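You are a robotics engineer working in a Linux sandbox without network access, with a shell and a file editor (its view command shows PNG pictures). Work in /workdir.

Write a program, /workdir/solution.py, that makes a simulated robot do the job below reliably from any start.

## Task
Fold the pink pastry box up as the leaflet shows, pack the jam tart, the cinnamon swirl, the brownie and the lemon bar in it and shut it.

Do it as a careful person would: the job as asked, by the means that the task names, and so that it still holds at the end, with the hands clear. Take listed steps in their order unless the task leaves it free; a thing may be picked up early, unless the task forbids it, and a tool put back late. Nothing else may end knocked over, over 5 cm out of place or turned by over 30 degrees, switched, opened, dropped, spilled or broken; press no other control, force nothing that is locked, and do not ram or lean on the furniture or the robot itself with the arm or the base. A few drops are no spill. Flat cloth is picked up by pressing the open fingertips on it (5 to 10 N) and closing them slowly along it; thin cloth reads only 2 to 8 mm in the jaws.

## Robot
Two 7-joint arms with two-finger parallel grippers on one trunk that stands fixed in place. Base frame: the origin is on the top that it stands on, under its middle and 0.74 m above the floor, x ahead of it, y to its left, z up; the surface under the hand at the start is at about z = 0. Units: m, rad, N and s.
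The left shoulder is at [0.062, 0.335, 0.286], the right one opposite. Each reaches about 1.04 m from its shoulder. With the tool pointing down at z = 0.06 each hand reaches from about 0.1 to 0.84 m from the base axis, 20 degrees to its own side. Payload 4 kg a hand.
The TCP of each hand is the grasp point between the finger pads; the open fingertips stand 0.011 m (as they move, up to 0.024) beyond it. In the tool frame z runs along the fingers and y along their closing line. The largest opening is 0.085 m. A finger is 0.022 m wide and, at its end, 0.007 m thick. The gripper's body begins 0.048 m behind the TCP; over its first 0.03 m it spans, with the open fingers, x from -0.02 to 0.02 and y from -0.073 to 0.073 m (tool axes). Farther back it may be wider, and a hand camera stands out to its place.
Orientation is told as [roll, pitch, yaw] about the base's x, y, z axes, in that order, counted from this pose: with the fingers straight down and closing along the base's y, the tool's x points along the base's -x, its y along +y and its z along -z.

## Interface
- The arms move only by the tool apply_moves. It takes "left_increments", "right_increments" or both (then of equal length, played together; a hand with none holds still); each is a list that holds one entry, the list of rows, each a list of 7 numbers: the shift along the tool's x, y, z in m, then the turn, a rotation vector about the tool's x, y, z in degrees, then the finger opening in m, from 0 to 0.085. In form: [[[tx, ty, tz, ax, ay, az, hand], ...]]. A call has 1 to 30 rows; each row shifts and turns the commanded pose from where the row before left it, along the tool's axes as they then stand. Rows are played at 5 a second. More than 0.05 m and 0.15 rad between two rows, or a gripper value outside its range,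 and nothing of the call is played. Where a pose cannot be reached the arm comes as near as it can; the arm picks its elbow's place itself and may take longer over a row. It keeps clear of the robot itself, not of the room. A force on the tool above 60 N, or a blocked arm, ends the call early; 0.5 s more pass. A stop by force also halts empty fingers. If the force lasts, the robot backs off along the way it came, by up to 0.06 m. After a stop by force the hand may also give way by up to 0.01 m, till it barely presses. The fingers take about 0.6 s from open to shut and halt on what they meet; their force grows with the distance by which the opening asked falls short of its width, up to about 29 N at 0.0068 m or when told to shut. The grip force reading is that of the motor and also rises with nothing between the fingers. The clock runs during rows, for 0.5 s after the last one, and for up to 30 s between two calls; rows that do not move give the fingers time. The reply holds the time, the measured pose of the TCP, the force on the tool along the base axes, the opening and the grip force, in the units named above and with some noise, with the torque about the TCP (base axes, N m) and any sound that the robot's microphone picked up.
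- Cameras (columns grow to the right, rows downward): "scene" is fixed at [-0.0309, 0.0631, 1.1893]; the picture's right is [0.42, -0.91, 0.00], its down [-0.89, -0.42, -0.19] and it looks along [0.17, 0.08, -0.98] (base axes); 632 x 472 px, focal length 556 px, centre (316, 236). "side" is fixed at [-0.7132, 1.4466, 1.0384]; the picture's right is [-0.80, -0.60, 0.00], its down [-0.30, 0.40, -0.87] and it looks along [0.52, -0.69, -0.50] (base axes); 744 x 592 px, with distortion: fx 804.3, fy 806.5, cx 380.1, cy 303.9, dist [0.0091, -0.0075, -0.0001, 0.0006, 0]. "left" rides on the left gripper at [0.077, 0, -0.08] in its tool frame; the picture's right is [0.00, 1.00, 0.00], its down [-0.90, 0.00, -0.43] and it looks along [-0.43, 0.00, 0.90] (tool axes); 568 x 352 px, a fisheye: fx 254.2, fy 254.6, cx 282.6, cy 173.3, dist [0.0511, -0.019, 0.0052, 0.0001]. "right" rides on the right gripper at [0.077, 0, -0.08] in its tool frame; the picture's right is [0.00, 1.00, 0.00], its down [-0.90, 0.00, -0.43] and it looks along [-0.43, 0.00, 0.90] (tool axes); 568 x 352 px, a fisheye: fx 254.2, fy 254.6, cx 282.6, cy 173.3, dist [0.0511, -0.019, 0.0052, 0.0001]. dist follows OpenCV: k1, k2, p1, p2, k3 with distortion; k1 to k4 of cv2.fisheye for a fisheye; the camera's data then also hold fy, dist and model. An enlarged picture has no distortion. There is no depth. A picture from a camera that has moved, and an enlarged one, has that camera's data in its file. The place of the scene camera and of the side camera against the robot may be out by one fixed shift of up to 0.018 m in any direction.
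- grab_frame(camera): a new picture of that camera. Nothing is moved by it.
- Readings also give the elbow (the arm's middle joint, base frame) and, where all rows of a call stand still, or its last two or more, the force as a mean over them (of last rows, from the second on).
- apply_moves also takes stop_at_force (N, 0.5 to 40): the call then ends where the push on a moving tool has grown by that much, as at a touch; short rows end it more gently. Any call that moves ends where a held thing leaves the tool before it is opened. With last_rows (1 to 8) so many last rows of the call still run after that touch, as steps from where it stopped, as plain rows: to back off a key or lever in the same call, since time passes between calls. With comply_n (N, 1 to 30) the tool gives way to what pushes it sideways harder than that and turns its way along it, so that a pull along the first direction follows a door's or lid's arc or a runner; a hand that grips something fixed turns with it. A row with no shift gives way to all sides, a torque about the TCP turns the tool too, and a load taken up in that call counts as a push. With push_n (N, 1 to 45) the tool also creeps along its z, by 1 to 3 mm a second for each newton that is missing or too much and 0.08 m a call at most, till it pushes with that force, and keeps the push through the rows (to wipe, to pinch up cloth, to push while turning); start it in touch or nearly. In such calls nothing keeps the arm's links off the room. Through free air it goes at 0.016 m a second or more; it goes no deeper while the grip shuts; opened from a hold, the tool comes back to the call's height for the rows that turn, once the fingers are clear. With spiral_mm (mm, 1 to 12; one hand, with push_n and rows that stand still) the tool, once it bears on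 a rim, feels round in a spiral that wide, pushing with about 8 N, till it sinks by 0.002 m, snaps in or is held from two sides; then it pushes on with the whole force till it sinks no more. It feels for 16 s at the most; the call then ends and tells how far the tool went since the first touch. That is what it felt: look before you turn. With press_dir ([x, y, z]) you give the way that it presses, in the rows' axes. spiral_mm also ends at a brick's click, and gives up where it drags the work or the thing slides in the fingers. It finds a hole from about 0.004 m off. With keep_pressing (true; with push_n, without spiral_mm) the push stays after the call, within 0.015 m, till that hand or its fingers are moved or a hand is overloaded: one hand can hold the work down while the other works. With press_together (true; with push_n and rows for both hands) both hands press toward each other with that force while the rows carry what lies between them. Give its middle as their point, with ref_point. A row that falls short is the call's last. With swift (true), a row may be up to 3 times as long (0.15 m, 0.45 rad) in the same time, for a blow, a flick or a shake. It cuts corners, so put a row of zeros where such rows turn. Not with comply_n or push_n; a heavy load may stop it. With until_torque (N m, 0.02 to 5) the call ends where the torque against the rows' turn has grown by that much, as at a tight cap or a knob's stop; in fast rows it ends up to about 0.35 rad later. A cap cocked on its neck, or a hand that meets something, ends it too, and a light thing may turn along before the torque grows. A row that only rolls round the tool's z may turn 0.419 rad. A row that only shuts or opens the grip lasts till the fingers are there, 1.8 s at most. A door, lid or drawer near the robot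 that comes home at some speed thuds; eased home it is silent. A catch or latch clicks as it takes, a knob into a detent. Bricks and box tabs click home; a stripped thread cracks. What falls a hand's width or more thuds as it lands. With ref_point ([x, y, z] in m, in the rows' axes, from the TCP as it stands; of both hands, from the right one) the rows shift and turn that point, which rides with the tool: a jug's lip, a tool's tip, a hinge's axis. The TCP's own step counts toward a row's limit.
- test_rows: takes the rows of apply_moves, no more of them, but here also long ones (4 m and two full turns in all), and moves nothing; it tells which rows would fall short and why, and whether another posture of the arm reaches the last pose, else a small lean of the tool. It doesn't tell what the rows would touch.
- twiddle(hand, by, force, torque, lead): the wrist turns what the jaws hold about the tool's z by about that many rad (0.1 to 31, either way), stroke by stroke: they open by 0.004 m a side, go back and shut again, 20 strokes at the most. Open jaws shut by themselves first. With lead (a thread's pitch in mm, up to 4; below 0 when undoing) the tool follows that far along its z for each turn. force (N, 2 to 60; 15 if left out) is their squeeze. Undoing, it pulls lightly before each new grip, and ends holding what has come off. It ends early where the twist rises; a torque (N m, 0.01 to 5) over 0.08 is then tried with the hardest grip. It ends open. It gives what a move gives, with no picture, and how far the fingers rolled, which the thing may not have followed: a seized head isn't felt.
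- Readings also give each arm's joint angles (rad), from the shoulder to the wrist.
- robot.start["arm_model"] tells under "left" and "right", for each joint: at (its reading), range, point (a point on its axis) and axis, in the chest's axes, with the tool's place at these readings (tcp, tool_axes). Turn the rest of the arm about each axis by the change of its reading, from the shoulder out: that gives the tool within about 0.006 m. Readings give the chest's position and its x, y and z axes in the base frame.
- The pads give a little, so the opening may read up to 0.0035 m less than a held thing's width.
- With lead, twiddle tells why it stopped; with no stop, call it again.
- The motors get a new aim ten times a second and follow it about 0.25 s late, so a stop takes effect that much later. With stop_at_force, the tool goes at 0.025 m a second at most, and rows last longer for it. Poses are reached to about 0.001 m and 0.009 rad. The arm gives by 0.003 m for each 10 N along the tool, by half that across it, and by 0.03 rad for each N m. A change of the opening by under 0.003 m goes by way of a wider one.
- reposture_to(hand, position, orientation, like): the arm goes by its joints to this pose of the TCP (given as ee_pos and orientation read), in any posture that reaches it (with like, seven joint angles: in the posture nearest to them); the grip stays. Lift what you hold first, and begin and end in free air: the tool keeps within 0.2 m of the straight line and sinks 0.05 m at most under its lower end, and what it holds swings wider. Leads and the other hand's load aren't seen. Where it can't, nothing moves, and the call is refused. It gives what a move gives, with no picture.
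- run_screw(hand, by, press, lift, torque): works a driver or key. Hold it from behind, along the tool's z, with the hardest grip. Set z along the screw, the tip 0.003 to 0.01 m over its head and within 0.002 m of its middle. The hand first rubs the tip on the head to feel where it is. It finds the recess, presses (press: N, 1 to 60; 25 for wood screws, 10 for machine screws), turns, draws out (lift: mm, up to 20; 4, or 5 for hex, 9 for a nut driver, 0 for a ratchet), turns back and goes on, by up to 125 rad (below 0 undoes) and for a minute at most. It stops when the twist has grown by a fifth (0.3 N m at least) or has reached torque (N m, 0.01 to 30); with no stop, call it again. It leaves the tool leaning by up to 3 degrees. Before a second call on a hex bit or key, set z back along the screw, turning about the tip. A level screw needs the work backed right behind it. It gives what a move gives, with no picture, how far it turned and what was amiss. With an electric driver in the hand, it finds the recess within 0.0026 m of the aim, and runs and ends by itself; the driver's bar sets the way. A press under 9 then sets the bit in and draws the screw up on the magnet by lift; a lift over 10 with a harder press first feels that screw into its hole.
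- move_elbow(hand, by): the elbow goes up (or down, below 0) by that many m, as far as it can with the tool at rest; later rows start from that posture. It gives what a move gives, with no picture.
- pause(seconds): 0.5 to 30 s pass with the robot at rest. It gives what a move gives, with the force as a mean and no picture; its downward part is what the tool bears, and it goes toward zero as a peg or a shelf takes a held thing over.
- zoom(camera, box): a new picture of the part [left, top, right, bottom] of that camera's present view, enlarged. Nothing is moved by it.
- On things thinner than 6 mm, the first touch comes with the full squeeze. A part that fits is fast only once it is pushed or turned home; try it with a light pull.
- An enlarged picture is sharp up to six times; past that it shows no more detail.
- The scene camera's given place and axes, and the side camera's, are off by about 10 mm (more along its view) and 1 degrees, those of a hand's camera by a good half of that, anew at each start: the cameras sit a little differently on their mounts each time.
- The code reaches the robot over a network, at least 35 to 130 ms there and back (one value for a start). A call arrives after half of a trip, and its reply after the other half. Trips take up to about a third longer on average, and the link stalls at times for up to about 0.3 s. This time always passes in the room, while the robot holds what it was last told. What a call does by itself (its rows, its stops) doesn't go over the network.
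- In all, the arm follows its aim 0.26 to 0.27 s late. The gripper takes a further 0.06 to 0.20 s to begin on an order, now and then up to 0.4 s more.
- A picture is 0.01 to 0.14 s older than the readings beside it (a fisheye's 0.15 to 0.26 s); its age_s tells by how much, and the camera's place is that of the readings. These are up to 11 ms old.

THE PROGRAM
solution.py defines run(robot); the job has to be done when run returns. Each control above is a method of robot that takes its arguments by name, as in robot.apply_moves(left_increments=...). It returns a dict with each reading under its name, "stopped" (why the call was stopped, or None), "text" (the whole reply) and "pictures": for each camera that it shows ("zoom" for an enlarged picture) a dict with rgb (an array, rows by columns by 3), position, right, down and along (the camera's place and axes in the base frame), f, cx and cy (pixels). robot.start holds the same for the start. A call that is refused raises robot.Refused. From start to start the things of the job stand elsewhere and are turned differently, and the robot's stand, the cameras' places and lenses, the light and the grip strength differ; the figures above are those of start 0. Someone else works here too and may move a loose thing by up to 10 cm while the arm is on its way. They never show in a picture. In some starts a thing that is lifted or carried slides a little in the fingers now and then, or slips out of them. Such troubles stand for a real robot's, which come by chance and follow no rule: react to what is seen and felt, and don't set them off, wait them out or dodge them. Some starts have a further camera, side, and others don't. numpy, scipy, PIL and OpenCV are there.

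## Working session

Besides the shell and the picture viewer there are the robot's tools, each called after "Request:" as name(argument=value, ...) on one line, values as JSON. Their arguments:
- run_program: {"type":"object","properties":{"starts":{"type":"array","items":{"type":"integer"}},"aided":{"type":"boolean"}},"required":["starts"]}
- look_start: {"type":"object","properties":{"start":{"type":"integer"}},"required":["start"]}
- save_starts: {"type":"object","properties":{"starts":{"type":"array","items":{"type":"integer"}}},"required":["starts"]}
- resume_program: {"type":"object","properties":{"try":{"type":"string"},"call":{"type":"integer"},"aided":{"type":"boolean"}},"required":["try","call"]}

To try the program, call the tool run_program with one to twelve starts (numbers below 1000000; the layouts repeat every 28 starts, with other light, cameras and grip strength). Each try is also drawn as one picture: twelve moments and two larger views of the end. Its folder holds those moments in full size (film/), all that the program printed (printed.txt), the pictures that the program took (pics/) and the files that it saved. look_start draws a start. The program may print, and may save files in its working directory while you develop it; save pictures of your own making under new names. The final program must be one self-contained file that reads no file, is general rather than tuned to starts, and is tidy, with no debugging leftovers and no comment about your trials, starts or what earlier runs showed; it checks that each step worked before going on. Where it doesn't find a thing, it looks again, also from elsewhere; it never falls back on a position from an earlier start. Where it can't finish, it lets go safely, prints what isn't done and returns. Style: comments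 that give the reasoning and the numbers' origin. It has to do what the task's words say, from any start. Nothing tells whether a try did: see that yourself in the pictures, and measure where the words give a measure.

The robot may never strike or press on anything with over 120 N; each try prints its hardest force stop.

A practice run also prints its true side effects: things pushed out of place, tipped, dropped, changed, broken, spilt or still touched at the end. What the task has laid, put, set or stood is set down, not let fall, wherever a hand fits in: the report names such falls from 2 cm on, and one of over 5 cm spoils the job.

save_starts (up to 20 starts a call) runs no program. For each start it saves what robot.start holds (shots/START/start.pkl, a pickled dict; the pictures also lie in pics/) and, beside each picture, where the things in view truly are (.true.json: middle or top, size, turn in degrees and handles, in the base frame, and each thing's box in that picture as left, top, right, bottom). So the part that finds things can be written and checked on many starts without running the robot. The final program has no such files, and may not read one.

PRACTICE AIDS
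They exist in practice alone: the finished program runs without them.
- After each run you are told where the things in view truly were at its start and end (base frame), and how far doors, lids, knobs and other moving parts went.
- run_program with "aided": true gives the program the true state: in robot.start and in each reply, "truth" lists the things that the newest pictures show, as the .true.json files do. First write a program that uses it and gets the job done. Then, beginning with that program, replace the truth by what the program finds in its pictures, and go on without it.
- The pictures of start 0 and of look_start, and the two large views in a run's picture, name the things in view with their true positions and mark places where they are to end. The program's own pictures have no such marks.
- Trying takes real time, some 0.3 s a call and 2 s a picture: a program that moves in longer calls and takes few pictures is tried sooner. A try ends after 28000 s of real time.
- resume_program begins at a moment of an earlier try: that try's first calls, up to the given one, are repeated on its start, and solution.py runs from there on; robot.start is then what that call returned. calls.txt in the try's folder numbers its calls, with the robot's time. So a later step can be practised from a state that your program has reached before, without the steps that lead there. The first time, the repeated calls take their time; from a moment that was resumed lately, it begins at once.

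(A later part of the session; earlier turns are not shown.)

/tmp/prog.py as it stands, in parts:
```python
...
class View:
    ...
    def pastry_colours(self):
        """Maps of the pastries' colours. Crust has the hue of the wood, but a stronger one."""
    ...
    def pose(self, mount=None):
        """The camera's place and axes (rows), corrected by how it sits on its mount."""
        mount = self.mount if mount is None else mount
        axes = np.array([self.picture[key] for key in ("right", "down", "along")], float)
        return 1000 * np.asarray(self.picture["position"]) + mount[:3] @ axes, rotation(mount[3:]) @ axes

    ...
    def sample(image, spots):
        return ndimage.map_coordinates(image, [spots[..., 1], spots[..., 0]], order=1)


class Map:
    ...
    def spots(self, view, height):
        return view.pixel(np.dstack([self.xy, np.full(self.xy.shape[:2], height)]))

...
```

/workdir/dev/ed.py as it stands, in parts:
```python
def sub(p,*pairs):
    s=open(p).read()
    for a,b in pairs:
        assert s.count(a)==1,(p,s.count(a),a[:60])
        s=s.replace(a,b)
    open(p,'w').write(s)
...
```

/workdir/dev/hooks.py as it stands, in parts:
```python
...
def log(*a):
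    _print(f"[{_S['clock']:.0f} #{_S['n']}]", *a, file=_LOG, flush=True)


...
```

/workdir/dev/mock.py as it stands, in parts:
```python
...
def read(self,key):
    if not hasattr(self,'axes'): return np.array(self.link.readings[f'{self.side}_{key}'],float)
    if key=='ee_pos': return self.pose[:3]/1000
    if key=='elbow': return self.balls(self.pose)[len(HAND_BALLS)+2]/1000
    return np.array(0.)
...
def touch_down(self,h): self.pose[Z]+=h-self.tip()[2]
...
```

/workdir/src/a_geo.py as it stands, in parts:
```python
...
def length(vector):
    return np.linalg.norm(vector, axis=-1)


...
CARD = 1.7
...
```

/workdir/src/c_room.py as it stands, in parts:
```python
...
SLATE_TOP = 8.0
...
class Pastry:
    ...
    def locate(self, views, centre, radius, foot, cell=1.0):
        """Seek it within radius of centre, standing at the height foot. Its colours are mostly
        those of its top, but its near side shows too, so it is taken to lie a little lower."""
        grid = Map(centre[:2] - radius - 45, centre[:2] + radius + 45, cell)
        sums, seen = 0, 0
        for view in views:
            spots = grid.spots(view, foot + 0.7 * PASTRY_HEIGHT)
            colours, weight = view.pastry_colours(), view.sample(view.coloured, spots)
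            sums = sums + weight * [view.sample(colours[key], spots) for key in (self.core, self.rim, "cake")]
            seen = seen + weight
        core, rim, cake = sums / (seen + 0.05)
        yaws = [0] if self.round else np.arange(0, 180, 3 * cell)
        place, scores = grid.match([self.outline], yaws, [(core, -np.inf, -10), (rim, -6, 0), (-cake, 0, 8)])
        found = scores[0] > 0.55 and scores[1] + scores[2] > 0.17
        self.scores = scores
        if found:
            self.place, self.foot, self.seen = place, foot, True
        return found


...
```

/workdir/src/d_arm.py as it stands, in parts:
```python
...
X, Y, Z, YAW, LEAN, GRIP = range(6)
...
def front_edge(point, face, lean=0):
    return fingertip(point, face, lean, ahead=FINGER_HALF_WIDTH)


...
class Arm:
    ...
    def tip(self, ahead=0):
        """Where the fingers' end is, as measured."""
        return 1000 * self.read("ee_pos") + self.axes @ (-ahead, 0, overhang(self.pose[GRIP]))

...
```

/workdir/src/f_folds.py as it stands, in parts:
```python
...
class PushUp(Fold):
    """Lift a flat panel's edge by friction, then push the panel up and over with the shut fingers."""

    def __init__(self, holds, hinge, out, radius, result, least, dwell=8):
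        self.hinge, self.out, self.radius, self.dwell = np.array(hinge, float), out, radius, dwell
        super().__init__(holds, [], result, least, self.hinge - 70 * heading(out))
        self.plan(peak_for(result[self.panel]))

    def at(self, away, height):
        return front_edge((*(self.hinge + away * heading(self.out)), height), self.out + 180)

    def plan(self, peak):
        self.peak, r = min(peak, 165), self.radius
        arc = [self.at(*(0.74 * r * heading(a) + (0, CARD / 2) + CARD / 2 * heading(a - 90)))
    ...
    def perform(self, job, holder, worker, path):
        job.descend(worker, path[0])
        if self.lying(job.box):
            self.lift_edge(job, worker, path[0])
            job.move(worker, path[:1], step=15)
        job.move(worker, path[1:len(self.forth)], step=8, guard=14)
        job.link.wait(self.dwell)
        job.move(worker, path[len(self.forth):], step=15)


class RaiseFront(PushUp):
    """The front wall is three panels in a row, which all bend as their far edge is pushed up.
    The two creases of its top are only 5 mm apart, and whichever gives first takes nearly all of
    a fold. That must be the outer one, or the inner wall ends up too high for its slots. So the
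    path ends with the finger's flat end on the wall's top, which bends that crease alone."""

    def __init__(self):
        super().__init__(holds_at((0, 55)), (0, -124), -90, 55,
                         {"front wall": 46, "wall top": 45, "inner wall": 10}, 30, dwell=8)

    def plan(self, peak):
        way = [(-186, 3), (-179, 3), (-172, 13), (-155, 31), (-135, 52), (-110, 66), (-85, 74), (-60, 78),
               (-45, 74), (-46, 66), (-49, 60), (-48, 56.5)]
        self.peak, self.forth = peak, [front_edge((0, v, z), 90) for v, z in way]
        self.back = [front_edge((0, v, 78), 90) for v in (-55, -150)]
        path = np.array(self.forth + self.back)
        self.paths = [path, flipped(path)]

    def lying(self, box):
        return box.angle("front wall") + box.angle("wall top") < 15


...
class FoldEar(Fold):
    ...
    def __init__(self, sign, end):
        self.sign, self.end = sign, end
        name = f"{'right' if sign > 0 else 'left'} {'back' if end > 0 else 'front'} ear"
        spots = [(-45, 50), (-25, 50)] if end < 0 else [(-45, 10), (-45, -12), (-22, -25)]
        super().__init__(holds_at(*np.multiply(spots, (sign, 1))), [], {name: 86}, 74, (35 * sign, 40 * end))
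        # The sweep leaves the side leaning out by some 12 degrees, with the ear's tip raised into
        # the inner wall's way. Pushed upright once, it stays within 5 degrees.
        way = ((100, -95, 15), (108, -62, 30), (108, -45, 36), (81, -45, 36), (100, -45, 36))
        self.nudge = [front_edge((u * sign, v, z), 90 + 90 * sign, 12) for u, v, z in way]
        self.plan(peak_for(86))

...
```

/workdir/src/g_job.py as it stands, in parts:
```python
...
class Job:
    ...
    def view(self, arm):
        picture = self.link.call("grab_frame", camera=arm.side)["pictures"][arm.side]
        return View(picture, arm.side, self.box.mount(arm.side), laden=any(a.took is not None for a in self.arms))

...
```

```bash
cd /workdir; cat src/g_job.py
```

```text
# ---------------------------------------------------------------------------- the job

class Job:
    TRIES = 6
    # Overlapping views of the table in the arms' reach, from opposed yaws so that they also
    # calibrate the cameras. The first two draw the hands back from the wall, not yet mapped.
    SURVEY = [("right", 280, -330, 70), ("left", 260, 110, 10), ("right", 400, -230, 180),
              ("right", 280, -420, 290), ("left", 400, 100, 180), ("left", 300, 150, 270)]

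    # What has been handled since the box was last inspected: the spot from above which it is
    # best seen, the panel, and the fold angles that may have come of it.
    NO_DOUBT = ((0, 40), "base", [{}])

    def __init__(self, robot):
        self.link = Link(robot)
        self.arms = [Arm(self.link, side) for side in SHOULDERS]
        self.room, self.box = Room(), Tracker()
        self.planner = Planner(self.room, self.box, self.arms)
        self.hover_height = self.planner.hover_height
        self.pastries = order_of_packing()
        self.doubt = self.NO_DOUBT

    # -- moving the hands

    def in_base(self, poses):
        return in_base(poses, self.box.place)

    def move(self, arm, poses, **how):
        arm.go(*self.in_base(poses), **how)

    def hover(self, pose):
        """The pose, in the base frame, above a pose of the box frame."""
        return changed(self.in_base(pose), Z, self.hover_height())

    def descend(self, arm, pose):
        """Come down on a pose of the box frame, feeling the way from where the walls end."""
        pose = self.in_base(pose)
        arm.go(changed(pose, Z, max(pose[Z] + 15, 95)), settle=True)
        arm.go(pose, step=5, guard=10)

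    def swing(self, arm, out, radius, first, last, force, step, force_angle):
        """Go on along an arc whose radius has risen from out by first degrees, pushing along it."""
        def spoke(angle):
            return np.array([out, UP]).T @ heading(angle)

        angles = np.linspace(first, last, int(np.radians(abs(last - first)) * radius / step) + 2)
        path = [arm.pose + np.append(radius * (spoke(a) - spoke(first)), np.zeros(3)) for a in angles[1:]]
        if not arm.play(path, push=force * spoke(force_angle)):
            raise Trouble(f"the {arm.side} hand was stopped on its arc")

    def travel(self, arm, goal, make_room=True):
        other = self.planner.other(arm)
        crowded = make_room and gap_between(arm.balls(goal), other.present_balls()) < 25
        route = None if crowded else self.planner.hand_route(arm, goal)
        if route is None and make_room:
            self.park(other)
            route = self.planner.hand_route(arm, goal)
        if route is None:
            raise OutOfReach(f"the {arm.side} hand has no clear way")
        arm.go(*route, settle=True)

    def park(self, arm):
        """Put a hand up and out to its own side, where the other arm never needs to be."""
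        aside = np.array([240, 120 * np.sign(arm.shoulder[1])])
        yaw = bearing(aside) + np.clip(arm.roll(arm.pose), 60, 300)
        self.travel(arm, np.array([*(arm.shoulder[:2] + aside), HIGH, yaw, 0, arm.pose[GRIP]]), make_room=False)

    def clear_way(self, arm, poses):
        """Park the other hand if it is near the poses that this one is about to go through."""
        other = self.planner.other(arm)
        if gap_between(arm.balls(poses), other.present_balls()).min() < 40:
            self.park(other)

    def set_down(self, arm, pose):
        """Lower the pastry in the hand until it stands, which it should at pose, and let it go.
        It may have slid down in the fingers by up to 9 mm; anything higher is an obstacle."""
        arm.go(changed(pose, Z, max(pose[Z] + 15, 95)), settle=True)
        arm.go(pose + np.append(12 * UP, np.zeros(3)), step=5, guard=6)
        for _ in range(2):
            arm.feel(UP * (pose[Z] - 2 - arm.pose[Z]), 2.5)
        arm.took = None
        arm.set_jaws(min(85, arm.jaws() + 6))
        arm.rise(self.hover_height())

    def put_back(self, arm):
        """Return the pastry in a hand to where it was taken, or else lower it where it is."""
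        take = arm.took
        with contextlib.suppress(Trouble):
            arm.rise(self.hover_height())
            self.travel(arm, changed(take, Z, self.hover_height()))
            self.set_down(arm, take)
        if arm.took is not None:
            arm.took = None
            arm.feel(UP * (take[Z] - SLATE_TOP - arm.pose[Z]), 4)

    def let_go(self):
        """Get both hands off the box, whatever they were doing."""
        for arm in self.arms:
            with contextlib.suppress(Trouble):
                if arm.took is not None:
                    self.put_back(arm)
                if arm.jaws() > 0.9 and arm.read("gripper_force") > 3:
                    arm.set_jaws(min(85, arm.jaws() + 20))
        for arm in sorted(self.arms, key=lambda arm: -arm.pose[Z]):
            with contextlib.suppress(Trouble):
                arm.rise(max(self.hover_height(), arm.pose[Z] + 50 * (arm.pose[Z] < 250)))
        self.box.expect_angles({"base": 0}, 0.01)

    # -- looking

    def view(self, arm):
        picture = self.link.call("grab_frame", camera=arm.side)["pictures"][arm.side]
        return View(picture, arm.side, self.box.mount(arm.side), laden=any(a.took is not None for a in self.arms))

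    def views_of(self, spot, target, height):
        """Pictures from above spot, for as long as they are asked for: first from height, then
        from higher up and from other sides."""
        used = []
        for height in (height, HIGH, HIGH, HIGH):
            arm, pose = self.planner.viewpoint(spot, target, height, used)
            self.travel(arm, pose)
            used.append(pose[YAW])
            yield self.view(arm)

    def survey(self):
        """Map the table, and find the blank, the slate and the pastries."""
        for arm in self.arms:
            arm.rise(Room.CLUTTER_HEIGHT + 50)
        views = []
        for side, x, y, yaw in self.SURVEY:
            arm = self.arms[list(SHOULDERS).index(side)]
            self.travel(arm, np.array([x, y, HIGH, yaw, 0, 0.0]))
            views.append(self.view(arm))
        if not self.box.explain(views, search=(Room.GRID, np.arange(-180, 180, 4))):
            raise Trouble("the blank is not in sight")
        self.room.learn(views, [placed(piece.corners, self.box.place) for piece in PIECES])
        for pastry in self.pastries:
            pastry.locate(views, self.room.slate, 100, SLATE_TOP, cell=2)

    def look(self, *arms):
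        """Measure the box again from where the hands are. Returns how far it has moved."""
        before = self.box.place
        if not self.box.explain([self.view(arm) for arm in arms]):
            raise Trouble("the box is not as it was")
        return length((self.box.place - before)[:2])

    def found_in(self, view):
        """Whether a picture shows the box as it may be, in its place or else somewhere near."""
        x, y, yaw = self.box.place
        near = (Map((x - 420, y - 420), (x + 420, y + 420), 4), yaw + np.arange(-60, 61, 4))
        return any(self.box.explain([view], self.doubt[2], search) for search in (None, near))

    def inspect(self):
        """Find out where the box is and how far it is folded."""
        vantage, panel, _ = self.doubt
        self.box.expect_place(self.box.place, 3)
        spot, target = (placed(point, self.box.place) for point in (vantage, PIECES[INDEX[panel]].corners[:2].mean(0)))
        for view in self.views_of(spot, target, self.hover_height() + 30):
            if self.found_in(view) and self.box.spread(panel) < 3:
                self.doubt = self.NO_DOUBT
                return
        raise Trouble("the box is not in sight")

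    # -- moving the box

    def drag(self, route):
        arm, (start, end), pinned = self.planner.stroke(route)
        self.clear_way(arm, np.linspace(start, end, 5))
        self.travel(arm, changed(start, Z, HOVER))
        arm.go(start + np.append(12 * UP, np.zeros(3)), settle=True)
        arm.touch_down(CARD)
        # The finger grips the card a little better than the table does, by about 0.15 of the
        # push. Under the slate that margin has to be 3 N.
        force = 24 if pinned else 12
        arm.press(force, keep=True)
        shift = changed(end - start, Z, 0)
        arm.play(arm.line([arm.pose + shift], 4 if pinned else 8), push=-force * UP)
        arm.rise(HOVER + 50)
        self.box.expect_place(self.box.place + np.append(0.8 * shift[:2], 0), 12)
        if not self.found_in(self.view(arm)):
            self.inspect()

    def carry(self, route):
        arm, grip, places = self.planner.leg(route)
        self.clear_way(arm, in_base(grip, places))
        self.travel(arm, self.hover(grip))
        if self.look(arm) > 10:
            return
        self.descend(arm, grip)
        arm.set_jaws(0)
        if not 0.9 < arm.jaws() < 9:
            raise Trouble("no wall is between the fingers")
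        places = np.vstack([places[:1], (places[:-2] + places[1:-1] + places[2:]) / 3, places[-1:]])
        arm.go(*in_base(changed(grip, GRIP, 0), places[1:]), step=20, settle=True)
        arm.set_jaws(grip[GRIP])
        arm.rise(self.hover_height())
        self.box.expect_place(places[-1], 3)
        self.look(arm)

    def bring_box(self, options):
        """Slide the box to a place where one of the options can be done, and return that one
        with its run of holds."""
        for _ in range(14):
            option, holds, route = self.planner.choose(options)
            if len(route) == 1:
                return option, holds
            (self.carry if self.planner.grips() else self.drag)(route)
        raise Trouble("the box does not follow the hand")

    # -- the steps

    def pin(self, holder, hold, fold):
        """Stand the holder's fingertip on the card, and leave it pressing."""
        self.descend(holder, hold + np.append(5 * UP, np.zeros(3)))
        for _ in range(2):
            holder.press(fold.HOLD_FORCE, keep=True)
            if abs(holder.pose[Z] - hold[Z]) < 3:
                break
        else:
            raise Trouble("the holder has not landed where it should")
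        if fold.pins_lid:
            self.box.expect_angles({"base": self.box.angle("back wall")}, 2)
        # The push can drag the box along by 2 or 3 mm.
        self.box.expect_place(self.box.place, 2)

    def fold(self, folds):
        """Try one of the folds, and take it off the list if it has come out well."""
        if not any(fold.done(self) for fold in folds):
            option, holds = self.bring_box([option for fold in folds for option in fold.options(self)])
            worker, holder, hold = option.arm, self.planner.other(option.arm), holds[1]
            fold, path = option.tag
            self.travel(holder, self.hover(hold))
            if gap_between(worker.balls(self.hover(path[0])), holder.present_balls()) < 0:
                raise OutOfReach("the hands are in each other's way")
            self.travel(worker, self.hover(path[0]), make_room=False)
            if self.look(worker, holder) > 12:
                return
            self.pin(holder, hold, fold)
            if self.look(worker, holder) > 8:
                raise Trouble("the box has slid under the holder")
            worker.rehearse(self.in_base(path[:fold.REHEARSED]))
            self.doubt = (fold.vantage, fold.panel, fold.outcomes(self.box))
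            fold.perform(self, holder, worker, path)
            self.box.expect_angles(fold.result, 5)
            for arm in (worker, holder):
                arm.rise(self.hover_height())
            self.box.expect_angles({"base": 0}, 0.01)
            self.inspect()
            if not fold.done(self):
                fold.try_harder(self.box)
                raise Trouble(f"the {fold.panel} stands at only {self.box.angle(fold.panel):.0f} degrees")
        folds[:] = [fold for fold in folds if not fold.done(self)]

    def grasps(self, pastry):
        """The best grasp for each arm and lean, each with the pose that sets the pastry down. A
        hand must lean to reach what lies close to its shoulder, and keeps that lean throughout."""
        faces = np.arange(0, 360, 20) if pastry.round else pastry.place[2] + np.array([0, 180])
        for arm, lean in itertools.product(self.arms, (0, 7, -7, 14, -14)):
            # The fingers' ends stop at half the pastry's height.
            takes = np.array([fingertip((*pastry.place[:2], pastry.foot + 9), face, lean, pastry.width) for face in faces])
            slack = arm.slack(arm.wound(takes[:, None]), self.room, over_slate=True)[:, 0]
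            costs = strain(slack, self.planner.COMFORT) + 3 * abs(lean)
            for turn in ((0, 180) if lean == 0 else (0,) if lean > 0 else (180,)):
                put = fingertip((*pastry.slot[:2], CARD + 9), pastry.slot[2] + turn, lean, pastry.width)
                if np.isfinite(costs.min()):
                    poses = self.planner.from_above(put)
                    yield Option(arm, poses, [(0, None)], self.box.angles, costs.min(), takes[costs.argmin()])

    def find_pastry(self, pastry):
        spot = self.room.slate if pastry.place is None else pastry.place
        for view in self.views_of(spot, spot, 260):
            if pastry.locate([view], spot, 200, SLATE_TOP, cell=2):
                return
        raise Trouble(f"the {pastry.name} is not in sight")

    def pick(self, pastry, arm, take):
        """Pick a pastry up, about as planned in take."""
        # Asking for 4 mm less than its width squeezes it with 6 to 11 N.
        wide, tight = pastry.width + 22, pastry.width - 4
        self.travel(arm, changed(changed(take, Z, self.hover_height()), GRIP, wide))
        planned = pastry.place
        there = pastry.locate([self.view(arm)], planned, 25, pastry.foot)
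        pastry.seen = False
        if not there:
            raise Trouble(f"the {pastry.name} is not where it was")
        take[:2] += (pastry.place - planned)[:2]
        if not pastry.round:
            take[YAW] += wrap(2 * (pastry.place - planned)[2]) / 2
        take[GRIP] = wide
        arm.go(take + np.append(25 * UP, np.zeros(3)), settle=True)
        arm.go(take, step=5, guard=8)
        arm.set_jaws(tight)
        arm.go(arm.pose, settle=True)
        if abs(arm.jaws() - pastry.width) > 3:
            raise Trouble(f"the {pastry.name} is not between the fingers")
        arm.took = arm.pose
        arm.rise(self.hover_height())

    def pack(self, pastries):
        """Put the first of the pastries in its slot, and take it off the list."""
        pastry = pastries[0]
        if not pastry.seen:
            self.find_pastry(pastry)
        option, _ = self.bring_box(list(self.grasps(pastry)))
        arm, put = option.arm, changed(option.poses[0], GRIP, pastry.width - 4)
        self.pick(pastry, arm, option.tag)
        self.travel(arm, self.hover(put))
        if abs(arm.jaws() - pastry.width) > 2.5:
            raise Trouble(f"the {pastry.name} has slipped out")
        if self.look(arm) > 10:
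            raise Trouble("the box has been moved")
        self.set_down(arm, self.in_base(put))
        self.box.expect_place(self.box.place, 2)
        view = self.view(arm)
        self.box.explain([view])
        pastry.locate([view], placed(pastry.slot, self.box.place), 30, CARD)
        pastries.remove(pastry)

    def attempt(self, what, step, items):
        """Call step until it has worked off all the items, each within so many tries."""
        self.planner.failed.clear()
        failures, lost = 0, False
        while items:
            try:
                if lost:
                    self.inspect()
                count, lost = len(items), False
                step(items)
                failures *= len(items) == count
            except Trouble as trouble:
                failures, lost = failures + 1, True
                print(f"While trying to {what}: {trouble}.")
                self.let_go()
                if failures == self.TRIES:
                    raise GiveUp from trouble
                if isinstance(trouble, OutOfReach) or failures > 2:
                    self.planner.failed.append(self.box.place)

    def run(self):
        steps = [(what, self.fold, folds) for what, folds in leaflet_steps()]
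        steps += [("pack the pastries", self.pack, list(self.pastries)), ("shut the lid", self.fold, [Shut()])]
        try:
            self.survey()
            while steps:
                self.attempt(*steps[0])
                steps.pop(0)
            print("The box is folded, packed and shut.")
        except (GiveUp, Trouble):
            print("Not done: " + "; ".join(step[0] for step in steps) + ".")
        self.let_go()


def run(robot):
    Job(robot).run()
```

```bash
cd /workdir; cat dev/hooks.py dev/mock.py dev/build.sh dev/ed.py dev/lib.py
```

```text
# ============================ development hooks (never part of the final program)
import pickle as _pk, time as _tm, traceback as _tb, os as _os
np.set_printoptions(precision=1, suppress=True, linewidth=220)
_LOG = open("log.txt", "w")
_T0 = _tm.time()
TRUTH = {}
_print = print
FRESH = set()
_S = {"clock": 0, "n": 0}
_SHORT = dict(zip(NAMES, "b Rs Ls Rfe Lfe F T I Rbe Lbe B L Rw Lw Fl".split()))
_TN = {"right wing": "right lid wing", "left wing": "left lid wing", "flap": "lid flap"}
USE_TRUTH = globals().get("USE_TRUTH", False)
TRIES = globals().get("TRIES")
if TRIES:
    Job.TRIES = TRIES
STOP_AFTER = globals().get("STOP_AFTER")


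def log(*a):
    _print(f"[{_S['clock']:.0f} #{_S['n']}]", *a, file=_LOG, flush=True)


def print_(*a, _p=print):
    log("PRINT", *a)


def _take(r):
    _S["clock"] = r.get("clock", _S["clock"])
    if r.get("truth"):
        FRESH.clear()
    for t in r.get("truth") or []:
        TRUTH[t["name"]] = t
        FRESH.add(t["name"])


def true_state():
    b = TRUTH.get("pink pastry box")
    if not b:
        return None
    ang = [b["tilt"]] + [TRUTH.get("pink pastry box " + _TN.get(n, n), {}).get("now", 0) for n in NAMES[1:]]
    return np.array([b["centre"][0] * 1000, b["centre"][1] * 1000, b["yaw"]]), np.array(ang, float)


def angs(a, skip=(0, 90)):
    return " ".join(f"{_SHORT[n]}={x:.0f}" for n, x in zip(NAMES, a) if min(abs(x - s) for s in skip) > 1.6)


_call = Link.call


_VER = open("verbose.txt", "w")
_JOINTS = open("joints.pkl", "wb")


def call(self, control, **kw):
    r = _call(self, control, **kw)
    _S["n"] += 1
    _take(r)
    if control == "test_rows":
        if "every row" not in r["text"]:
            log("   TEST", r["text"][:400].replace("\n", " | "))
        return r
    for l in r.get("text", "").split("\n"):
        if any(w in l for w in ("out of reach", "passed its limit", "blocked", "left the", "slip", "heard")) and not l.startswith("truth"):
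            log("   TXT", l[:230])
    job = _S.get("job")
    if control != "grab_frame" and job:
        t = true_state() or (job.box.place, job.box.angles)
        _pk.dump((_S["n"], {k: r[k] for k in r if k.startswith(("left_", "right_"))}), _JOINTS)
        _JOINTS.flush()
        for arm in job.arms:
            if f"{arm.side}_increments" in kw or kw.get("hand") == arm.side or (control == "pause" and arm is _S.get("last")):
                _S["last"] = arm
                ax = Rotation.from_euler("xyz", arm.read("orientation")).as_matrix() * [-1, 1, -1]
                tip = 1000 * arm.read("ee_pos") + ax[:, 2] * overhang(arm.jaws())
                _print(f"#{_S['n']} {_S['clock']:.0f}", _tb.extract_stack()[-4].name[:9], arm.side[0], local(tip, t[0]), "F", turned(arm.read("force"), -t[0][2]),
                       f"g {arm.jaws():.1f}/{float(arm.read('gripper_force')):.0f}",
                       angs(t[1]) if t[1].round().tolist() != _S.get("ang") else "", "STOP" if r["stopped"] else "",
                       "|", (1000 * arm.read("ee_pos")).round().astype(int), "q", np.degrees(arm.read("joint angles")).round().astype(int), file=_VER, flush=True)
                _S["ang"] = t[1].round().tolist()
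    for name, t in TRUTH.items():
        if name in FRESH and ("pink" not in name or name == "pink pastry box") and "centre" in t:
            c, old = np.array(t["centre"]) * 1000, _S.get("pos " + name)
            held = job and (any(a.took is not None for a in job.arms) or (name == "pink pastry box" and any(f.name in ("carry", "drag") for f in _tb.extract_stack()[-8:])))
            if old is not None and length((c - old)[:2]) > 8 and not held:
                log("   MOVED", name, old, "->", c, t.get("yaw"), t.get("tilt"))
            _S["pos " + name] = c
    return r


Link.call = call
_view = Job.view
RECORDS = open("records.pkl", "wb")


def view(self, arm):
    v = _view(self, arm)
    p = dict(v.picture)
    p["rgb"] = cv2.imencode(".png", np.asarray(p["rgb"]))[1]
    _pk.dump(dict(picture=p, side=arm.side, state=self.box.state.copy(), cover=self.box.cover.copy(), loose=self.box.loose.copy(), laden=v.laden, doubt=self.doubt,
                  truth=true_state(), things={k: TRUTH[k] for k in TRUTH if "pink" not in k}, n=_S["n"], tag=_S.get("tag"), pose=arm.pose.copy(),
                  caller=[f.name for f in _tb.extract_stack()[-6:-1]]), RECORDS)
    RECORDS.flush()
    return v


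Job.view = view
_explain = Tracker.explain
_belied = Tracker._belied


def explain(self, views, guesses=({},), search=None):
    r = _explain(self, views, guesses, search)
    t = true_state()
    head = "  " + ("look" if len(guesses) == 1 else "INSPECT") + ("-search" if search else "") + " " + "".join(v.side[0] for v in views)
    bel = [round(float(_belied(self, v))) for v in views]
    head += ("" if r else " FAILED") + (f" bel {bel}" if max(bel) > 3 else "")
    if t is None:
        log(head, self.place, angs(self.angles))
        return r
    e = self.place - t[0]
    e[2] = wrap(e[2])
    e[:2] = turned(e[:2], -t[0][2])
    d = self.angles - t[1]
    fresh = ["pink pastry box " + _TN.get(n, n) in FRESH for n in NAMES]
    log(head, "err", e, ("| " + angs(t[1])) if len(guesses) > 1 else "", "|", " ".join(f"{_SHORT[n]}{x:+.0f}" for n, x, f in zip(NAMES, d, fresh) if abs(x) > 4 and f))
    return r


Tracker.explain = explain


def _wrap_log(cls, name, show):
    old = getattr(cls, name)

    def new(self, *a, **k):
        t = _tm.process_time()
        r = old(self, *a, **k)
        log(show(self, a, r), f"({_tm.process_time() - t:.1f}s)")
        return r
    setattr(cls, name, new)


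def _opt(self, a, r):
    o, h, route = r
    tag = o.tag[0].panel if isinstance(o.tag, tuple) else f"take {o.tag}"
    _S["tag"] = tag
    return f"choose {tag} {o.arm.side[0]} {o.poses[1][3:5]} hold {None if h is None else h[1][[0, 1, 3, 4]]} {route[0]} -> {route[-1] if len(route) > 1 else 'stay'}"


_wrap_log(Planner, "choose", _opt)
_wrap_log(Planner, "leg", lambda s, a, r: f" leg {r[0].side[0]} {r[1][[0, 1, 3]]} {len(r[2])}/{len(a[0])}")
_wrap_log(Job, "survey", lambda s, a, r: f"survey {s.box.place} slate {s.room.slate} {[p.place for p in s.pastries]}")
_survey = Job.survey


RESUME = globals().get("RESUME")   # (run folder, call, first step)


def survey(self):
    _S["job"] = self
    if RESUME:
        d = _pk.load(open(f"/workdir/runs/{RESUME[0]}/room.pkl", "rb"))
        self.room.obstacles, self.room.slate = d["obstacles"], d["slate"]
        self.room.set_clutter(d["obstacles"]["clutter"][0] < 0)
        _pk.dump(d, open("room.pkl", "wb"))
        for p, q in zip(self.pastries, d["pastries"]):
            p.place, p.seen = q, q is not None
        with open(f"/workdir/runs/{RESUME[0]}/records.pkl", "rb") as f, contextlib.suppress(EOFError):
            while True:
                r = _pk.load(f)
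                if r["n"] > RESUME[1]:
                    break
                self.box.state[:], self.box.cover, rec = r["state"], r["cover"], r
        t = rec["truth"]
        if t:
            for n, x in zip(NAMES, t[1]):
                TRUTH.setdefault("pink pastry box " + _TN.get(n, n), {"now": x})
            t = true_state() or t
            self.box.expect_place(t[0], 1)
            self.box.expect_angles({n: x for n, x in zip(NAMES[1:], t[1][1:]) if abs(x) > 2}, 2)
            if t[1][INDEX["inner wall"]] > 85:
                self.box.expect_angles(RollFront().result, 0.7)
        _S["skip"] = True
        _S["n"] = RESUME[1]
        return
    _survey(self)
    _pk.dump(dict(obstacles={k: (v[0].astype("f4"), v[1]) for k, v in self.room.obstacles.items()}, slate=self.room.slate, box=self.box.place,
                  pastries=[p.place for p in self.pastries], truth=dict(TRUTH), poses=[a.pose for a in self.arms]), open("room.pkl", "wb"))
    if STOP_AFTER == "survey":
        raise GiveUp


Job.survey = survey
_locate = Pastry.locate


def locate(self, *a, **k):
    r = _locate(self, *a, **k)
    t = TRUTH.get(self.name)
    if t:
        tp = np.array([t["centre"][0] * 1000, t["centre"][1] * 1000, t["yaw"]])
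        e = None if self.place is None else np.append((self.place - tp)[:2], 0 if self.round else wrap(2 * (self.place - tp)[2]) / 2)
        log("  locate", self.name, r, "err", e, "true", tp, t["centre"][2], t["tilt"])
    else:
        log("  locate", self.name, r, self.place)
    return r


Pastry.locate = locate
_attempt = Job.attempt


def attempt(self, what, *a):
    if _S.get("skip") and RESUME[2] not in what:
        return
    _S["skip"] = False
    log("==", what, f"real {_tm.time() - _T0:.0f}")
    _attempt(self, what, *a)
    if STOP_AFTER and STOP_AFTER in what:
        raise GiveUp


Job.attempt = attempt
print = print_


def run(robot):
    _take(robot.start)
    try:
        job = Job(robot)
        job.run()
    except Exception:
        log(_tb.format_exc())
        return
    log("END", f"real {_tm.time() - _T0:.0f}")
    t = true_state()
    if t:
        log(angs(t[1]), {p.name: (local(np.array(TRUTH[p.name]["centre"]) * 1000, t[0]).round().tolist(), TRUTH[p.name]["tilt"]) for p in job.pastries})
# kinematic dry run of the planning: python3 dev/mock.py [-v] starts...
import pickle,sys,time,glob,json,os
_dir=os.getcwd()
open('/tmp/prog.py','w').write("".join(open(f).read() for f in sorted(glob.glob('src/?_*.py'))))
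exec(compile(open('/tmp/prog.py').read(),'/tmp/prog.py','exec'))
np.set_printoptions(precision=0,suppress=True,linewidth=200)
ROOMS=pickle.load(open('dev/rooms0.pkl','rb'))
VERB='-v' in sys.argv
class Bot:
    class Refused(Exception): pass
S={}
def setup(job,s):
    r=ROOMS[s];G=Room.GRID;room=job.room
    corners=cv2.boxPoints(cv2.minAreaRect(G.xy[r['free']].astype('f4')))
    table=G.drawn([corners])>0
    a,b=sorted(corners[np.argsort(corners[:,0])[2:]],key=lambda c:c[1])
    room.obstacles['wall']=((G.xy-a)@heading(bearing(b-a)+90),np.inf)
    room.obstacles['near edge']=(G.xy[...,0]+70+WALL,CARD)
    hole=ndimage.binary_opening(table&~r['free']&(G.xy[...,0]>200)&(G.xy[...,1]>-100),np.ones((16,16)))
    hole=ndimage.binary_dilation(hole,iterations=3)&~r['free']
    room.set_clutter((hole|~table)&(G.xy[...,0]>=90))
    room.move_slate(r['slate']);job.box.expect_place(r['box'],1)
    for p in job.pastries: p.place=r['pastries'][p.name].copy();p.seen=True
def read(self,key):
    if not hasattr(self,'axes'): return np.array(self.link.readings[f'{self.side}_{key}'],float)
    if key=='ee_pos': return self.pose[:3]/1000
    if key=='elbow': return self.balls(self.pose)[len(HAND_BALLS)+2]/1000
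    return np.array(0.)
_sync=Arm.sync
def sync(self):
    if not hasattr(self,'axes'): _sync(self)
def play(self,path,push=None,**o):
    job=S['job'];P=np.array(path);S['rows']+=len(P);S['calls']+=1+(len(P)-1)//30
    span=length(self.to_wrist(P));roll=self.roll(P)
    if span.min()<245 or span.max()>735 or roll.min()<5 or roll.max()>355:
        raise Trouble(f'MOCK short {self.side} span {span.min():.0f} {span.max():.0f} roll {roll.min():.0f} {roll.max():.0f} {P[-1]}')
    B=self.balls(P);oth=job.planner.other(self).present_balls()
    g=gap_between(B,oth).min()
    if g<-12: S['warn'].append(f'{S["tag"]}: arms {g:.0f}')
    for kind,gap in job.room.gaps(B):
        m=(gap-RADII)[...,slice(None) if kind in('wall','clutter') else HAND].min()
        if m<-3 and kind!='slate': S['warn'].append(f'{S["tag"]}: {kind} {m:.0f}')
    self.pose=P[-1].copy();self.axes=tool_axes(self.pose);return True
def touch_down(self,h): self.pose[Z]+=h-self.tip()[2]
def jaws(self): return S['w'] if self.pose[GRIP]>20 else 2.
def press(self,f,keep=False):
    if keep and self.tip()[2]<12: touch_down(self,CARD)
    elif keep: self.pose[Z]-=5
Arm.read,Arm.sync,Arm.play,Arm.touch_down,Arm.jaws,Arm.press=read,sync,play,touch_down,jaws,press
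Arm.feel=lambda self,shift,f:self.play([self.pose+np.append(shift,[0,0,0])])
PushUp.lift_edge=lambda *a:None
Link.clicks=property(lambda s:time.time(),lambda s,v:None)
Arm.rehearse=lambda *a:None
Link.wait=lambda *a:None
Job.view=lambda s,a:S.__setitem__('pics',S['pics']+1)
Tracker.explain=lambda *a,**k:True
def locate(self,*a,**k): S['w']=self.width;self.seen=True;return True
Pastry.locate=locate
_choose=Planner.choose
def choose(self,options):
    t=time.time();o,h,route=_choose(self,options)
    S['tag']=o.tag[0].panel if isinstance(o.tag,tuple) else 'take'
    if len(route)>1: S['moves']+=1
    if VERB: print('  ',S['tag'],o.arm.side[0],o.poses[1][3:5],None if h is None else h[1][[0,1,3,4]],route[0],route[-1] if len(route)>1 else 'stay',f'{time.time()-t:.1f}s')
    return o,h,route
Planner.choose=choose
if os.path.exists('dev/mock_extra.py'): exec(open('dev/mock_extra.py').read())
def one(s):
    r=Bot();r.start=pickle.load(open(f'shots/{s}/start.pkl','rb'))
    job=Job(r);S.update(job=job,rows=0,calls=0,pics=0,moves=0,warn=[],tag='survey',w=0)
    def survey():
        setup(job,s)
        for side,x,y,yaw in job.SURVEY:
            a=job.arms[list(SHOULDERS).index(side)];a.pose=np.array([x,y,HIGH,yaw,0,0.]);a.axes=tool_axes(a.pose)
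    job.survey=survey
    t=time.time();print(f'--- {s}',end=' ' if not VERB else '\n');job.run()
    print('   ',{k:S[k] for k in('rows','calls','pics','moves')},f'{time.time()-t:.0f}s',sorted(set(S['warn']))[:6],flush=True)
if __name__=='__main__':
    for s in [int(a) for a in sys.argv[1:] if a[0]!='-'] or range(28): one(s)
#!/bin/bash
# build.sh final | build.sh "PYTHON SETTINGS"
cd /workdir
if [ "$1" = final ]; then cat src/?_*.py > solution.py; else (cat src/?_*.py; echo; echo "$1"; cat dev/hooks.py; [ -n "$2" ] && cat $2) > solution.py; fi
python3 -m py_compile solution.py && wc -l solution.py
def sub(p,*pairs):
    s=open(p).read()
    for a,b in pairs:
        assert s.count(a)==1,(p,s.count(a),a[:60])
        s=s.replace(a,b)
    open(p,'w').write(s)
def between(p,a,b,new):
    s=open(p).read();i=s.index(a);j=s.index(b,i) if b else len(s)
    open(p,'w').write(s[:i]+new+s[j:])
import glob,sys,pickle,time
sys.path.insert(0,'/workdir/dev')
open('/tmp/prog.py','w').write("".join(open(f).read() for f in sorted(glob.glob('/workdir/src/?_*.py'))))
exec(compile(open('/tmp/prog.py').read(),'/tmp/prog.py','exec'))
np.set_printoptions(precision=1,suppress=True,linewidth=220)
from recs import records
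SH=dict(zip(NAMES,"b Rs Ls Rfe Lfe F T I Rbe Lbe B L Rw Lw Fl".split()))
def angs(a,skip=(0,90)): return " ".join(f"{SH[n]}={x:.0f}" for n,x in zip(NAMES,a) if min(abs(x-s) for s in skip)>1.6)
def room_of(run):
    d=pickle.load(open(f'/workdir/runs/{run}/room.pkl','rb'));r=Room();r.obstacles,r.slate=d['obstacles'],d['slate'];return r
def tracker(r):
    b=Tracker();b.state[:]=r['state'];b.cover=r['cover'].copy();b.loose=r.get('loose',b.loose).copy()
    return b,View(r['picture'],r['side'],b.mount(r['side']),r.get('laden',False))
def overlay(b,v,txt=''):
    im=v.picture['rgb'][...,::-1].copy()
    ch,face,spots,n=b._edges(v,b.state)
    for s in spots: cv2.circle(im,(int(round(s[0])),int(round(s[1]))),1,(0,255,0),-1)
    cv2.putText(im,txt,(5,20),0,.6,(0,255,255),2);return im
def mont(ims,c=3,f='/tmp/v.png'):
    c=min(c,len(ims));ims=ims+[0*ims[0]]*(-len(ims)%c)
    cv2.imwrite(f,np.vstack([np.hstack(ims[i:i+c]) for i in range(0,len(ims),c)]))
def err(b,t):
    e=b.place-t[0];e[2]=wrap(e[2]);e[:2]=turned(e[:2],-t[0][2])
    return f"{e} "+" ".join(f"{SH[n]}{x:+.0f}" for n,x in zip(NAMES,b.angles-t[1]) if abs(x)>3)
def ray(v,px):
    from scipy.optimize import least_squares
    eye,ax=v.pose();f=lambda a:v.pixel(eye+100*(np.array([a[0],a[1],1])@ax))-np.array(px)
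    a=least_squares(f,[(px[0]-v.picture['cx'])/254,(px[1]-v.picture['cy'])/254]).x;d=np.array([a[0],a[1],1])@ax
    return eye,d/length(d)
def on_plane(v,px,p0=np.zeros(3),n=UP):
    e,d=ray(v,px);return e+d*((p0-e)@n)/(d@n)
```

```bash
cd /workdir; cat > /tmp/e.py <<'EOF'
exec(open('dev/ed.py').read())
sub('src/c_room.py',
("""            colours, weight = view.pastry_colours(), view.sample(view.coloured, spots)
""","""            # Only steep rays count, and not the rows from 200 on, where the dark fingers are.
            eye, colours = view.pose()[0], view.pastry_colours()
            weight = view.sample(view.coloured, spots) * (length(grid.xy - eye[:2]) < eye[2]) * (spots[..., 1] < 200)
"""),
("        self.scores = scores\n",""))
sub('src/g_job.py',
("""            if pastry.locate([view], spot, 200, SLATE_TOP, cell=2):""","""            if pastry.locate([view], spot, 130, SLATE_TOP, cell=2):"""))
EOF
python3 /tmp/e.py; dev/build.sh "TRIES=3"; cat dev/mock_extra.py 2>/dev/null; timeout 500 python3 dev/mock.py 4 7 13 2 2>&1 | tail -20
```

```text
2088 solution.py
While trying to put up the sides: the box is not in sight.
While trying to put up the sides: the box is not in sight.
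Not done: put up the sides; fold in the front ears; raise the front wall; lock the inner wall; fold in the back ears; get hold of the lid; raise the back wall; fold the lid's wings; fold the lid's flap; pack the pastries; shut the lid.
    {'rows': 467, 'calls': 58, 'pics': 26, 'moves': 1} 8s []
--- 13 While trying to put up the sides: the box is not in sight.
While trying to put up the sides: the box is not in sight.
While trying to put up the sides: the box is not in sight.
While trying to put up the sides: the box is not in sight.
While trying to put up the sides: the box is not in sight.
While trying to put up the sides: the box is not in sight.
Not done: put up the sides; fold in the front ears; raise the front wall; lock the inner wall; fold in the back ears; get hold of the lid; raise the back wall; fold the lid's wings; fold the lid's flap; pack the pastries; shut the lid.
    {'rows': 529, 'calls': 51, 'pics': 28, 'moves': 0} 6s []
--- 2 While trying to put up the sides: the box is not in sight.
While trying to put up the sides: the box is not in sight.
While trying to put up the sides: the box is not in sight.
While trying to put up the sides: the box is not in sight.
While trying to put up the sides: the box is not in sight.
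While trying to put up the sides: the box is not in sight.
Not done: put up the sides; fold in the front ears; raise the front wall; lock the inner wall; fold in the back ears; get hold of the lid; raise the back wall; fold the lid's wings; fold the lid's flap; pack the pastries; shut the lid.
    {'rows': 576, 'calls': 55, 'pics': 28, 'moves': 0} 6s []
```

```bash
cd /workdir; cat > /tmp/e.py <<'EOF'
exec(open('dev/ed.py').read())
sub('dev/mock.py',("Tracker.explain=lambda *a,**k:True\n","Tracker.explain=lambda *a,**k:True\nTracker.spread=lambda *a:0\n"))
EOF
python3 /tmp/e.py; (timeout 550 python3 dev/mock.py 4 7 13 2>&1 | cut -c1-220 > /tmp/m1 &  timeout 550 python3 dev/mock.py 2 19 8 2>&1 | cut -c1-220 > /tmp/m2; wait); cat /tmp/m1 /tmp/m2
```

```text
--- 4 While trying to fold in the front ears: there is no place on the table where the arms can do it.
While trying to fold in the front ears: there is no place on the table where the arms can do it.
While trying to fold in the front ears: there is no place on the table where the arms can do it.
While trying to fold in the front ears: there is no place on the table where the arms can do it.
While trying to fold in the front ears: there is no place on the table where the arms can do it.
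While trying to fold in the front ears: there is no place on the table where the arms can do it.
Not done: fold in the front ears; raise the front wall; lock the inner wall; fold in the back ears; get hold of the lid; raise the back wall; fold the lid's wings; fold the lid's flap; pack the pastries; shut the lid.
    {'rows': 678, 'calls': 77, 'pics': 25, 'moves': 3} 48s []
--- 7 While trying to put up the sides: the holder has not landed where it should.
While trying to put up the sides: the holder has not landed where it should.
While trying to put up the sides: the holder has not landed where it should.
While trying to fold in the front ears: there is no place on the table where the arms can do it.
While trying to fold in the front ears: there is no place on the table where the arms can do it.
While trying to fold in the front ears: there is no place on the table where the arms can do it.
While trying to fold in the front ears: there is no place on the table where the arms can do it.
While trying to fold in the front ears: there is no place on the table where the arms can do it.
While trying to fold in the front ears: there is no place on the table where the arms can do it.
Not done: fold in the front ears; raise the front wall; lock the inner wall; fold in the back ears; get hold of the lid; raise the back wall; fold the lid's wings; fold the lid's flap; pack the pastries; shut the lid.
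    {'rows': 798, 'calls': 100, 'pics': 34, 'moves': 3} 47s []
--- 13 While trying to fold in the front ears: there is no place on the table where the arms can do it.
While trying to fold in the front ears: there is no place on the table where the arms can do it.
While trying to fold in the front ears: there is no place on the table where the arms can do it.
While trying to fold in the front ears: there is no place on the table where the arms can do it.
While trying to fold in the front ears: there is no place on the table where the arms can do it.
While trying to fold in the front ears: there is no place on the table where the arms can do it.
Not done: fold in the front ears; raise the front wall; lock the inner wall; fold in the back ears; get hold of the lid; raise the back wall; fold the lid's wings; fold the lid's flap; pack the pastries; shut the lid.
    {'rows': 623, 'calls': 73, 'pics': 24, 'moves': 2} 51s []
--- 2 While trying to fold in the front ears: there is no place on the table where the arms can do it.
While trying to fold in the front ears: there is no place on the table where the arms can do it.
While trying to fold in the front ears: there is no place on the table where the arms can do it.
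While trying to fold in the front ears: there is no place on the table where the arms can do it.
While trying to fold in the front ears: there is no place on the table where the arms can do it.
While trying to fold in the front ears: there is no place on the table where the arms can do it.
Not done: fold in the front ears; raise the front wall; lock the inner wall; fold in the back ears; get hold of the lid; raise the back wall; fold the lid's wings; fold the lid's flap; pack the pastries; shut the lid.
    {'rows': 593, 'calls': 72, 'pics': 24, 'moves': 2} 69s []
--- 19 While trying to fold in the front ears: there is no place on the table where the arms can do it.
While trying to fold in the front ears: there is no place on the table where the arms can do it.
While trying to fold in the front ears: there is no place on the table where the arms can do it.
While trying to fold in the front ears: there is no place on the table where the arms can do it.
While trying to fold in the front ears: there is no place on the table where the arms can do it.
While trying to fold in the front ears: there is no place on the table where the arms can do it.
Not done: fold in the front ears; raise the front wall; lock the inner wall; fold in the back ears; get hold of the lid; raise the back wall; fold the lid's wings; fold the lid's flap; pack the pastries; shut the lid.
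    {'rows': 744, 'calls': 80, 'pics': 25, 'moves': 3} 42s []
--- 8 While trying to fold in the front ears: there is no place on the table where the arms can do it.
While trying to fold in the front ears: there is no place on the table where the arms can do it.
While trying to fold in the front ears: there is no place on the table where the arms can do it.
While trying to fold in the front ears: there is no place on the table where the arms can do it.
While trying to fold in the front ears: there is no place on the table where the arms can do it.
While trying to fold in the front ears: there is no place on the table where the arms can do it.
Not done: fold in the front ears; raise the front wall; lock the inner wall; fold in the back ears; get hold of the lid; raise the back wall; fold the lid's wings; fold the lid's flap; pack the pastries; shut the lid.
    {'rows': 502, 'calls': 58, 'pics': 20, 'moves': 0} 35s []
```

```bash
cd /workdir; cat > /tmp/e.py <<'EOF'
exec(open('dev/ed.py').read())
sub('src/f_folds.py',("front_edge((u * sign, v, z), 90 + 90 * sign, 12)","front_edge((u * sign, v, z), -90 - 90 * sign, 12)"))
sub('dev/mock.py',("""    if keep and self.tip()[2]<12: touch_down(self,CARD)
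""","""    if keep and self.tip()[2]<14: touch_down(self,CARD+11*abs(np.sin(np.radians(self.pose[LEAN]))))
"""))
EOF
python3 /tmp/e.py; (timeout 550 python3 dev/mock.py 4 7 13 2>&1 | cut -c1-220 | uniq > /tmp/m1 &  timeout 550 python3 dev/mock.py 2 19 8 2>&1 | cut -c1-220 | uniq > /tmp/m2; wait); cat /tmp/m1 /tmp/m2
```

```text
--- 4 The box is folded, packed and shut.
    {'rows': 2697, 'calls': 320, 'pics': 95, 'moves': 7} 55s []
--- 7 The box is folded, packed and shut.
    {'rows': 2831, 'calls': 341, 'pics': 100, 'moves': 9} 57s ['back wall: clutter -9']
--- 13 The box is folded, packed and shut.
    {'rows': 2777, 'calls': 330, 'pics': 98, 'moves': 8} 55s []
--- 2 The box is folded, packed and shut.
    {'rows': 2903, 'calls': 337, 'pics': 100, 'moves': 9} 87s []
--- 19 The box is folded, packed and shut.
    {'rows': 2908, 'calls': 337, 'pics': 99, 'moves': 9} 59s []
--- 8 The box is folded, packed and shut.
    {'rows': 2474, 'calls': 299, 'pics': 90, 'moves': 4} 32s []
```

```bash
cd /workdir; cat > /tmp/e.py <<'EOF'
exec(open('dev/ed.py').read())
sub('src/f_folds.py',
('''with the shut fingers."""

    def __init__(self, holds, hinge''','''with the shut fingers."""

    GUARD = 14   # a crease takes 5 N at the most

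    def __init__(self, holds, hinge'''),
("step=8, guard=14)","step=8, guard=self.GUARD)"),
('''which bends that crease alone."""
''','''which bends that crease alone."""

    GUARD = 30
'''))
EOF
python3 /tmp/e.py; dev/build.sh "TRIES=3"
```

```text
2092 solution.py
```

Request:
run_program(starts=[4,7,13,2,19,8], aided=true)

```text
start 4: the simulator could not run this start; take another

start 7: the simulator could not run this start; take another

start 13: the simulator could not run this start; take another

start 2: the simulator could not run this start; take another

start 19: the simulator could not run this start; take another

start 8: the simulator could not run this start; take another
```

```bash
cd /workdir; ls -lt runs | head -8; free -m; df -h /workdir /tmp | cat; ps aux --sort=-rss | head -5 | cut -c1-200
```

```text
total 264
drwxr-xr-x 4 agent agent 4096 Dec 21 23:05 046_start19
drwxr-xr-x 4 agent agent 4096 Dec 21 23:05 046_start2
drwxr-xr-x 4 agent agent 4096 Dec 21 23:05 046_start8
drwxr-xr-x 4 agent agent 4096 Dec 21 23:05 046_start7
drwxr-xr-x 4 agent agent 4096 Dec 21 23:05 046_start4
drwxr-xr-x 4 agent agent 4096 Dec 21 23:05 046_start13
drwxr-xr-x 2 agent agent 4096 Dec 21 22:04 045_start8
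               total        used        free      shared  buff/cache   available
Mem:            3987         243        3848          13          38        3743
Swap:              0           0           0
Filesystem      Size  Used Avail Use% Mounted on
/dev/vda        252G  2.0G   80G   3% /
/dev/vda        252G  2.0G   80G   3% /
USER       PID %CPU %MEM    VSZ   RSS TTY      STAT START   TIME COMMAND
root         1  0.1  0.2  62296 11220 ?        S<Ll 22:03   0:07 /process_api --firecracker-init --addr 0.0.0.0:2024 --max-ws-buffer-size 32768 --block-local-connections --log-vsock-port 5002 --contro
agent      866  0.0  0.1   5828  4864 ?        Ss   22:04   0:00 bash /dev/fd/3
agent     1954  0.0  0.1   7112  4212 ?        R    23:14   0:00 ps aux --sort=-rss
```

```bash
cd /workdir; cat > dev/lg.sh <<'EOF'
#!/bin/bash
# lg.sh RUN [tail] : condensed log
cut -c1-${W:-190} /workdir/runs/$1/log.txt | grep -v -E "look (l|r|lr|rl) err \[[^]]*\] +\| *$" | grep -v " leg " | tail -${2:-1000}
EOF
chmod +x dev/lg.sh; for s in 4 7 13 2 19 8; do echo "--- $s"; ls runs/046_start$s | tr '\n' ' '; dev/lg.sh 046_start$s 3; done
```

```text
--- 4
joints.pkl log.txt pics printed.txt records.pkl room.pkl solution.py verbose.txt [203 #87]   INSPECT r err [ 0.5 -0.8  0. ] | Rs=83 Ls=85 | 
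[203 #87] == fold in the front ears real 255
[203 #87] choose right front ear r [  0. -12.] hold [-40.  50.   0. -12.] [224.4  78.1 -11. ] -> stay (0.3s)
--- 7
joints.pkl log.txt pics printed.txt records.pkl room.pkl solution.py verbose.txt [167 #77] == fold in the front ears real 216
[167 #77] choose right front ear r [  0. -12.] hold [-50.  50. 180. -12.] [322.6   8.3 -92.2] -> [322.6 128.3 -92.2] (2.9s)
[190 #87] choose right front ear r [  0. -12.] hold [-45.  50.   0.   0.] [321.2 129.4 -92.8] -> stay (0.3s)
--- 13
joints.pkl log.txt pics printed.txt records.pkl room.pkl solution.py verbose.txt [208 #90] choose left front ear l [180. -12.] hold [ 50.  50.   0. -12.] [ 369.   -20.5 -135.8] -> stay (0.3s)
[224 #95]   look lr err [ 0.9 -0.2  0.3]  | Lbe+6
[231 #100]   look lr err [ 0.9 -0.3  0.5]  | Lbe+5
--- 2
joints.pkl log.txt pics printed.txt records.pkl room.pkl solution.py verbose.txt [180 #79] == fold in the front ears real 220
[180 #79] choose left front ear l [180. -12.] hold [ 28.5  53.5 225.   12. ] [ 343.2 -317.6  -57.4] -> [ 323.2 -237.6 -107.4] (5.3s)
[203 #89] choose left front ear l [180. -12.] hold [ 28.5  53.5 225.   12. ] [ 323.5 -237.3 -107.4] -> stay (0.3s)
--- 19
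joints.pkl log.txt pics printed.txt records.pkl room.pkl solution.py verbose.txt [178 #77]   INSPECT r err [ 0.7 -0.3 -0.3] | Rs=86 Ls=86 Rfe=-5 Lfe=-5 Rbe=-5 Lbe=-4 | 
[178 #77] == fold in the front ears real 218
[178 #77] choose right front ear r [  0. -12.] hold [-50.  50.   0.  12.] [325.9  61.3 -78.3] -> stay (0.3s)
--- 8
joints.pkl log.txt pics printed.txt records.pkl room.pkl solution.py verbose.txt [168 #71] choose left front ear l [180. -12.] hold [ 50.  50.   0. -12.] [ 387.4  120.1 -154.7] -> stay (0.3s)
[223 #92]   INSPECT l err [0.4 1.8 0.3] | Rs=84 Ls=85 Lfe=84 | 
[223 #92] choose right front ear r [  0. -12.] hold [-25.  55. 270.  12.] [ 388.4  121.2 -154.7] -> [308.4 141.2 -94.7] (2.6s)
```

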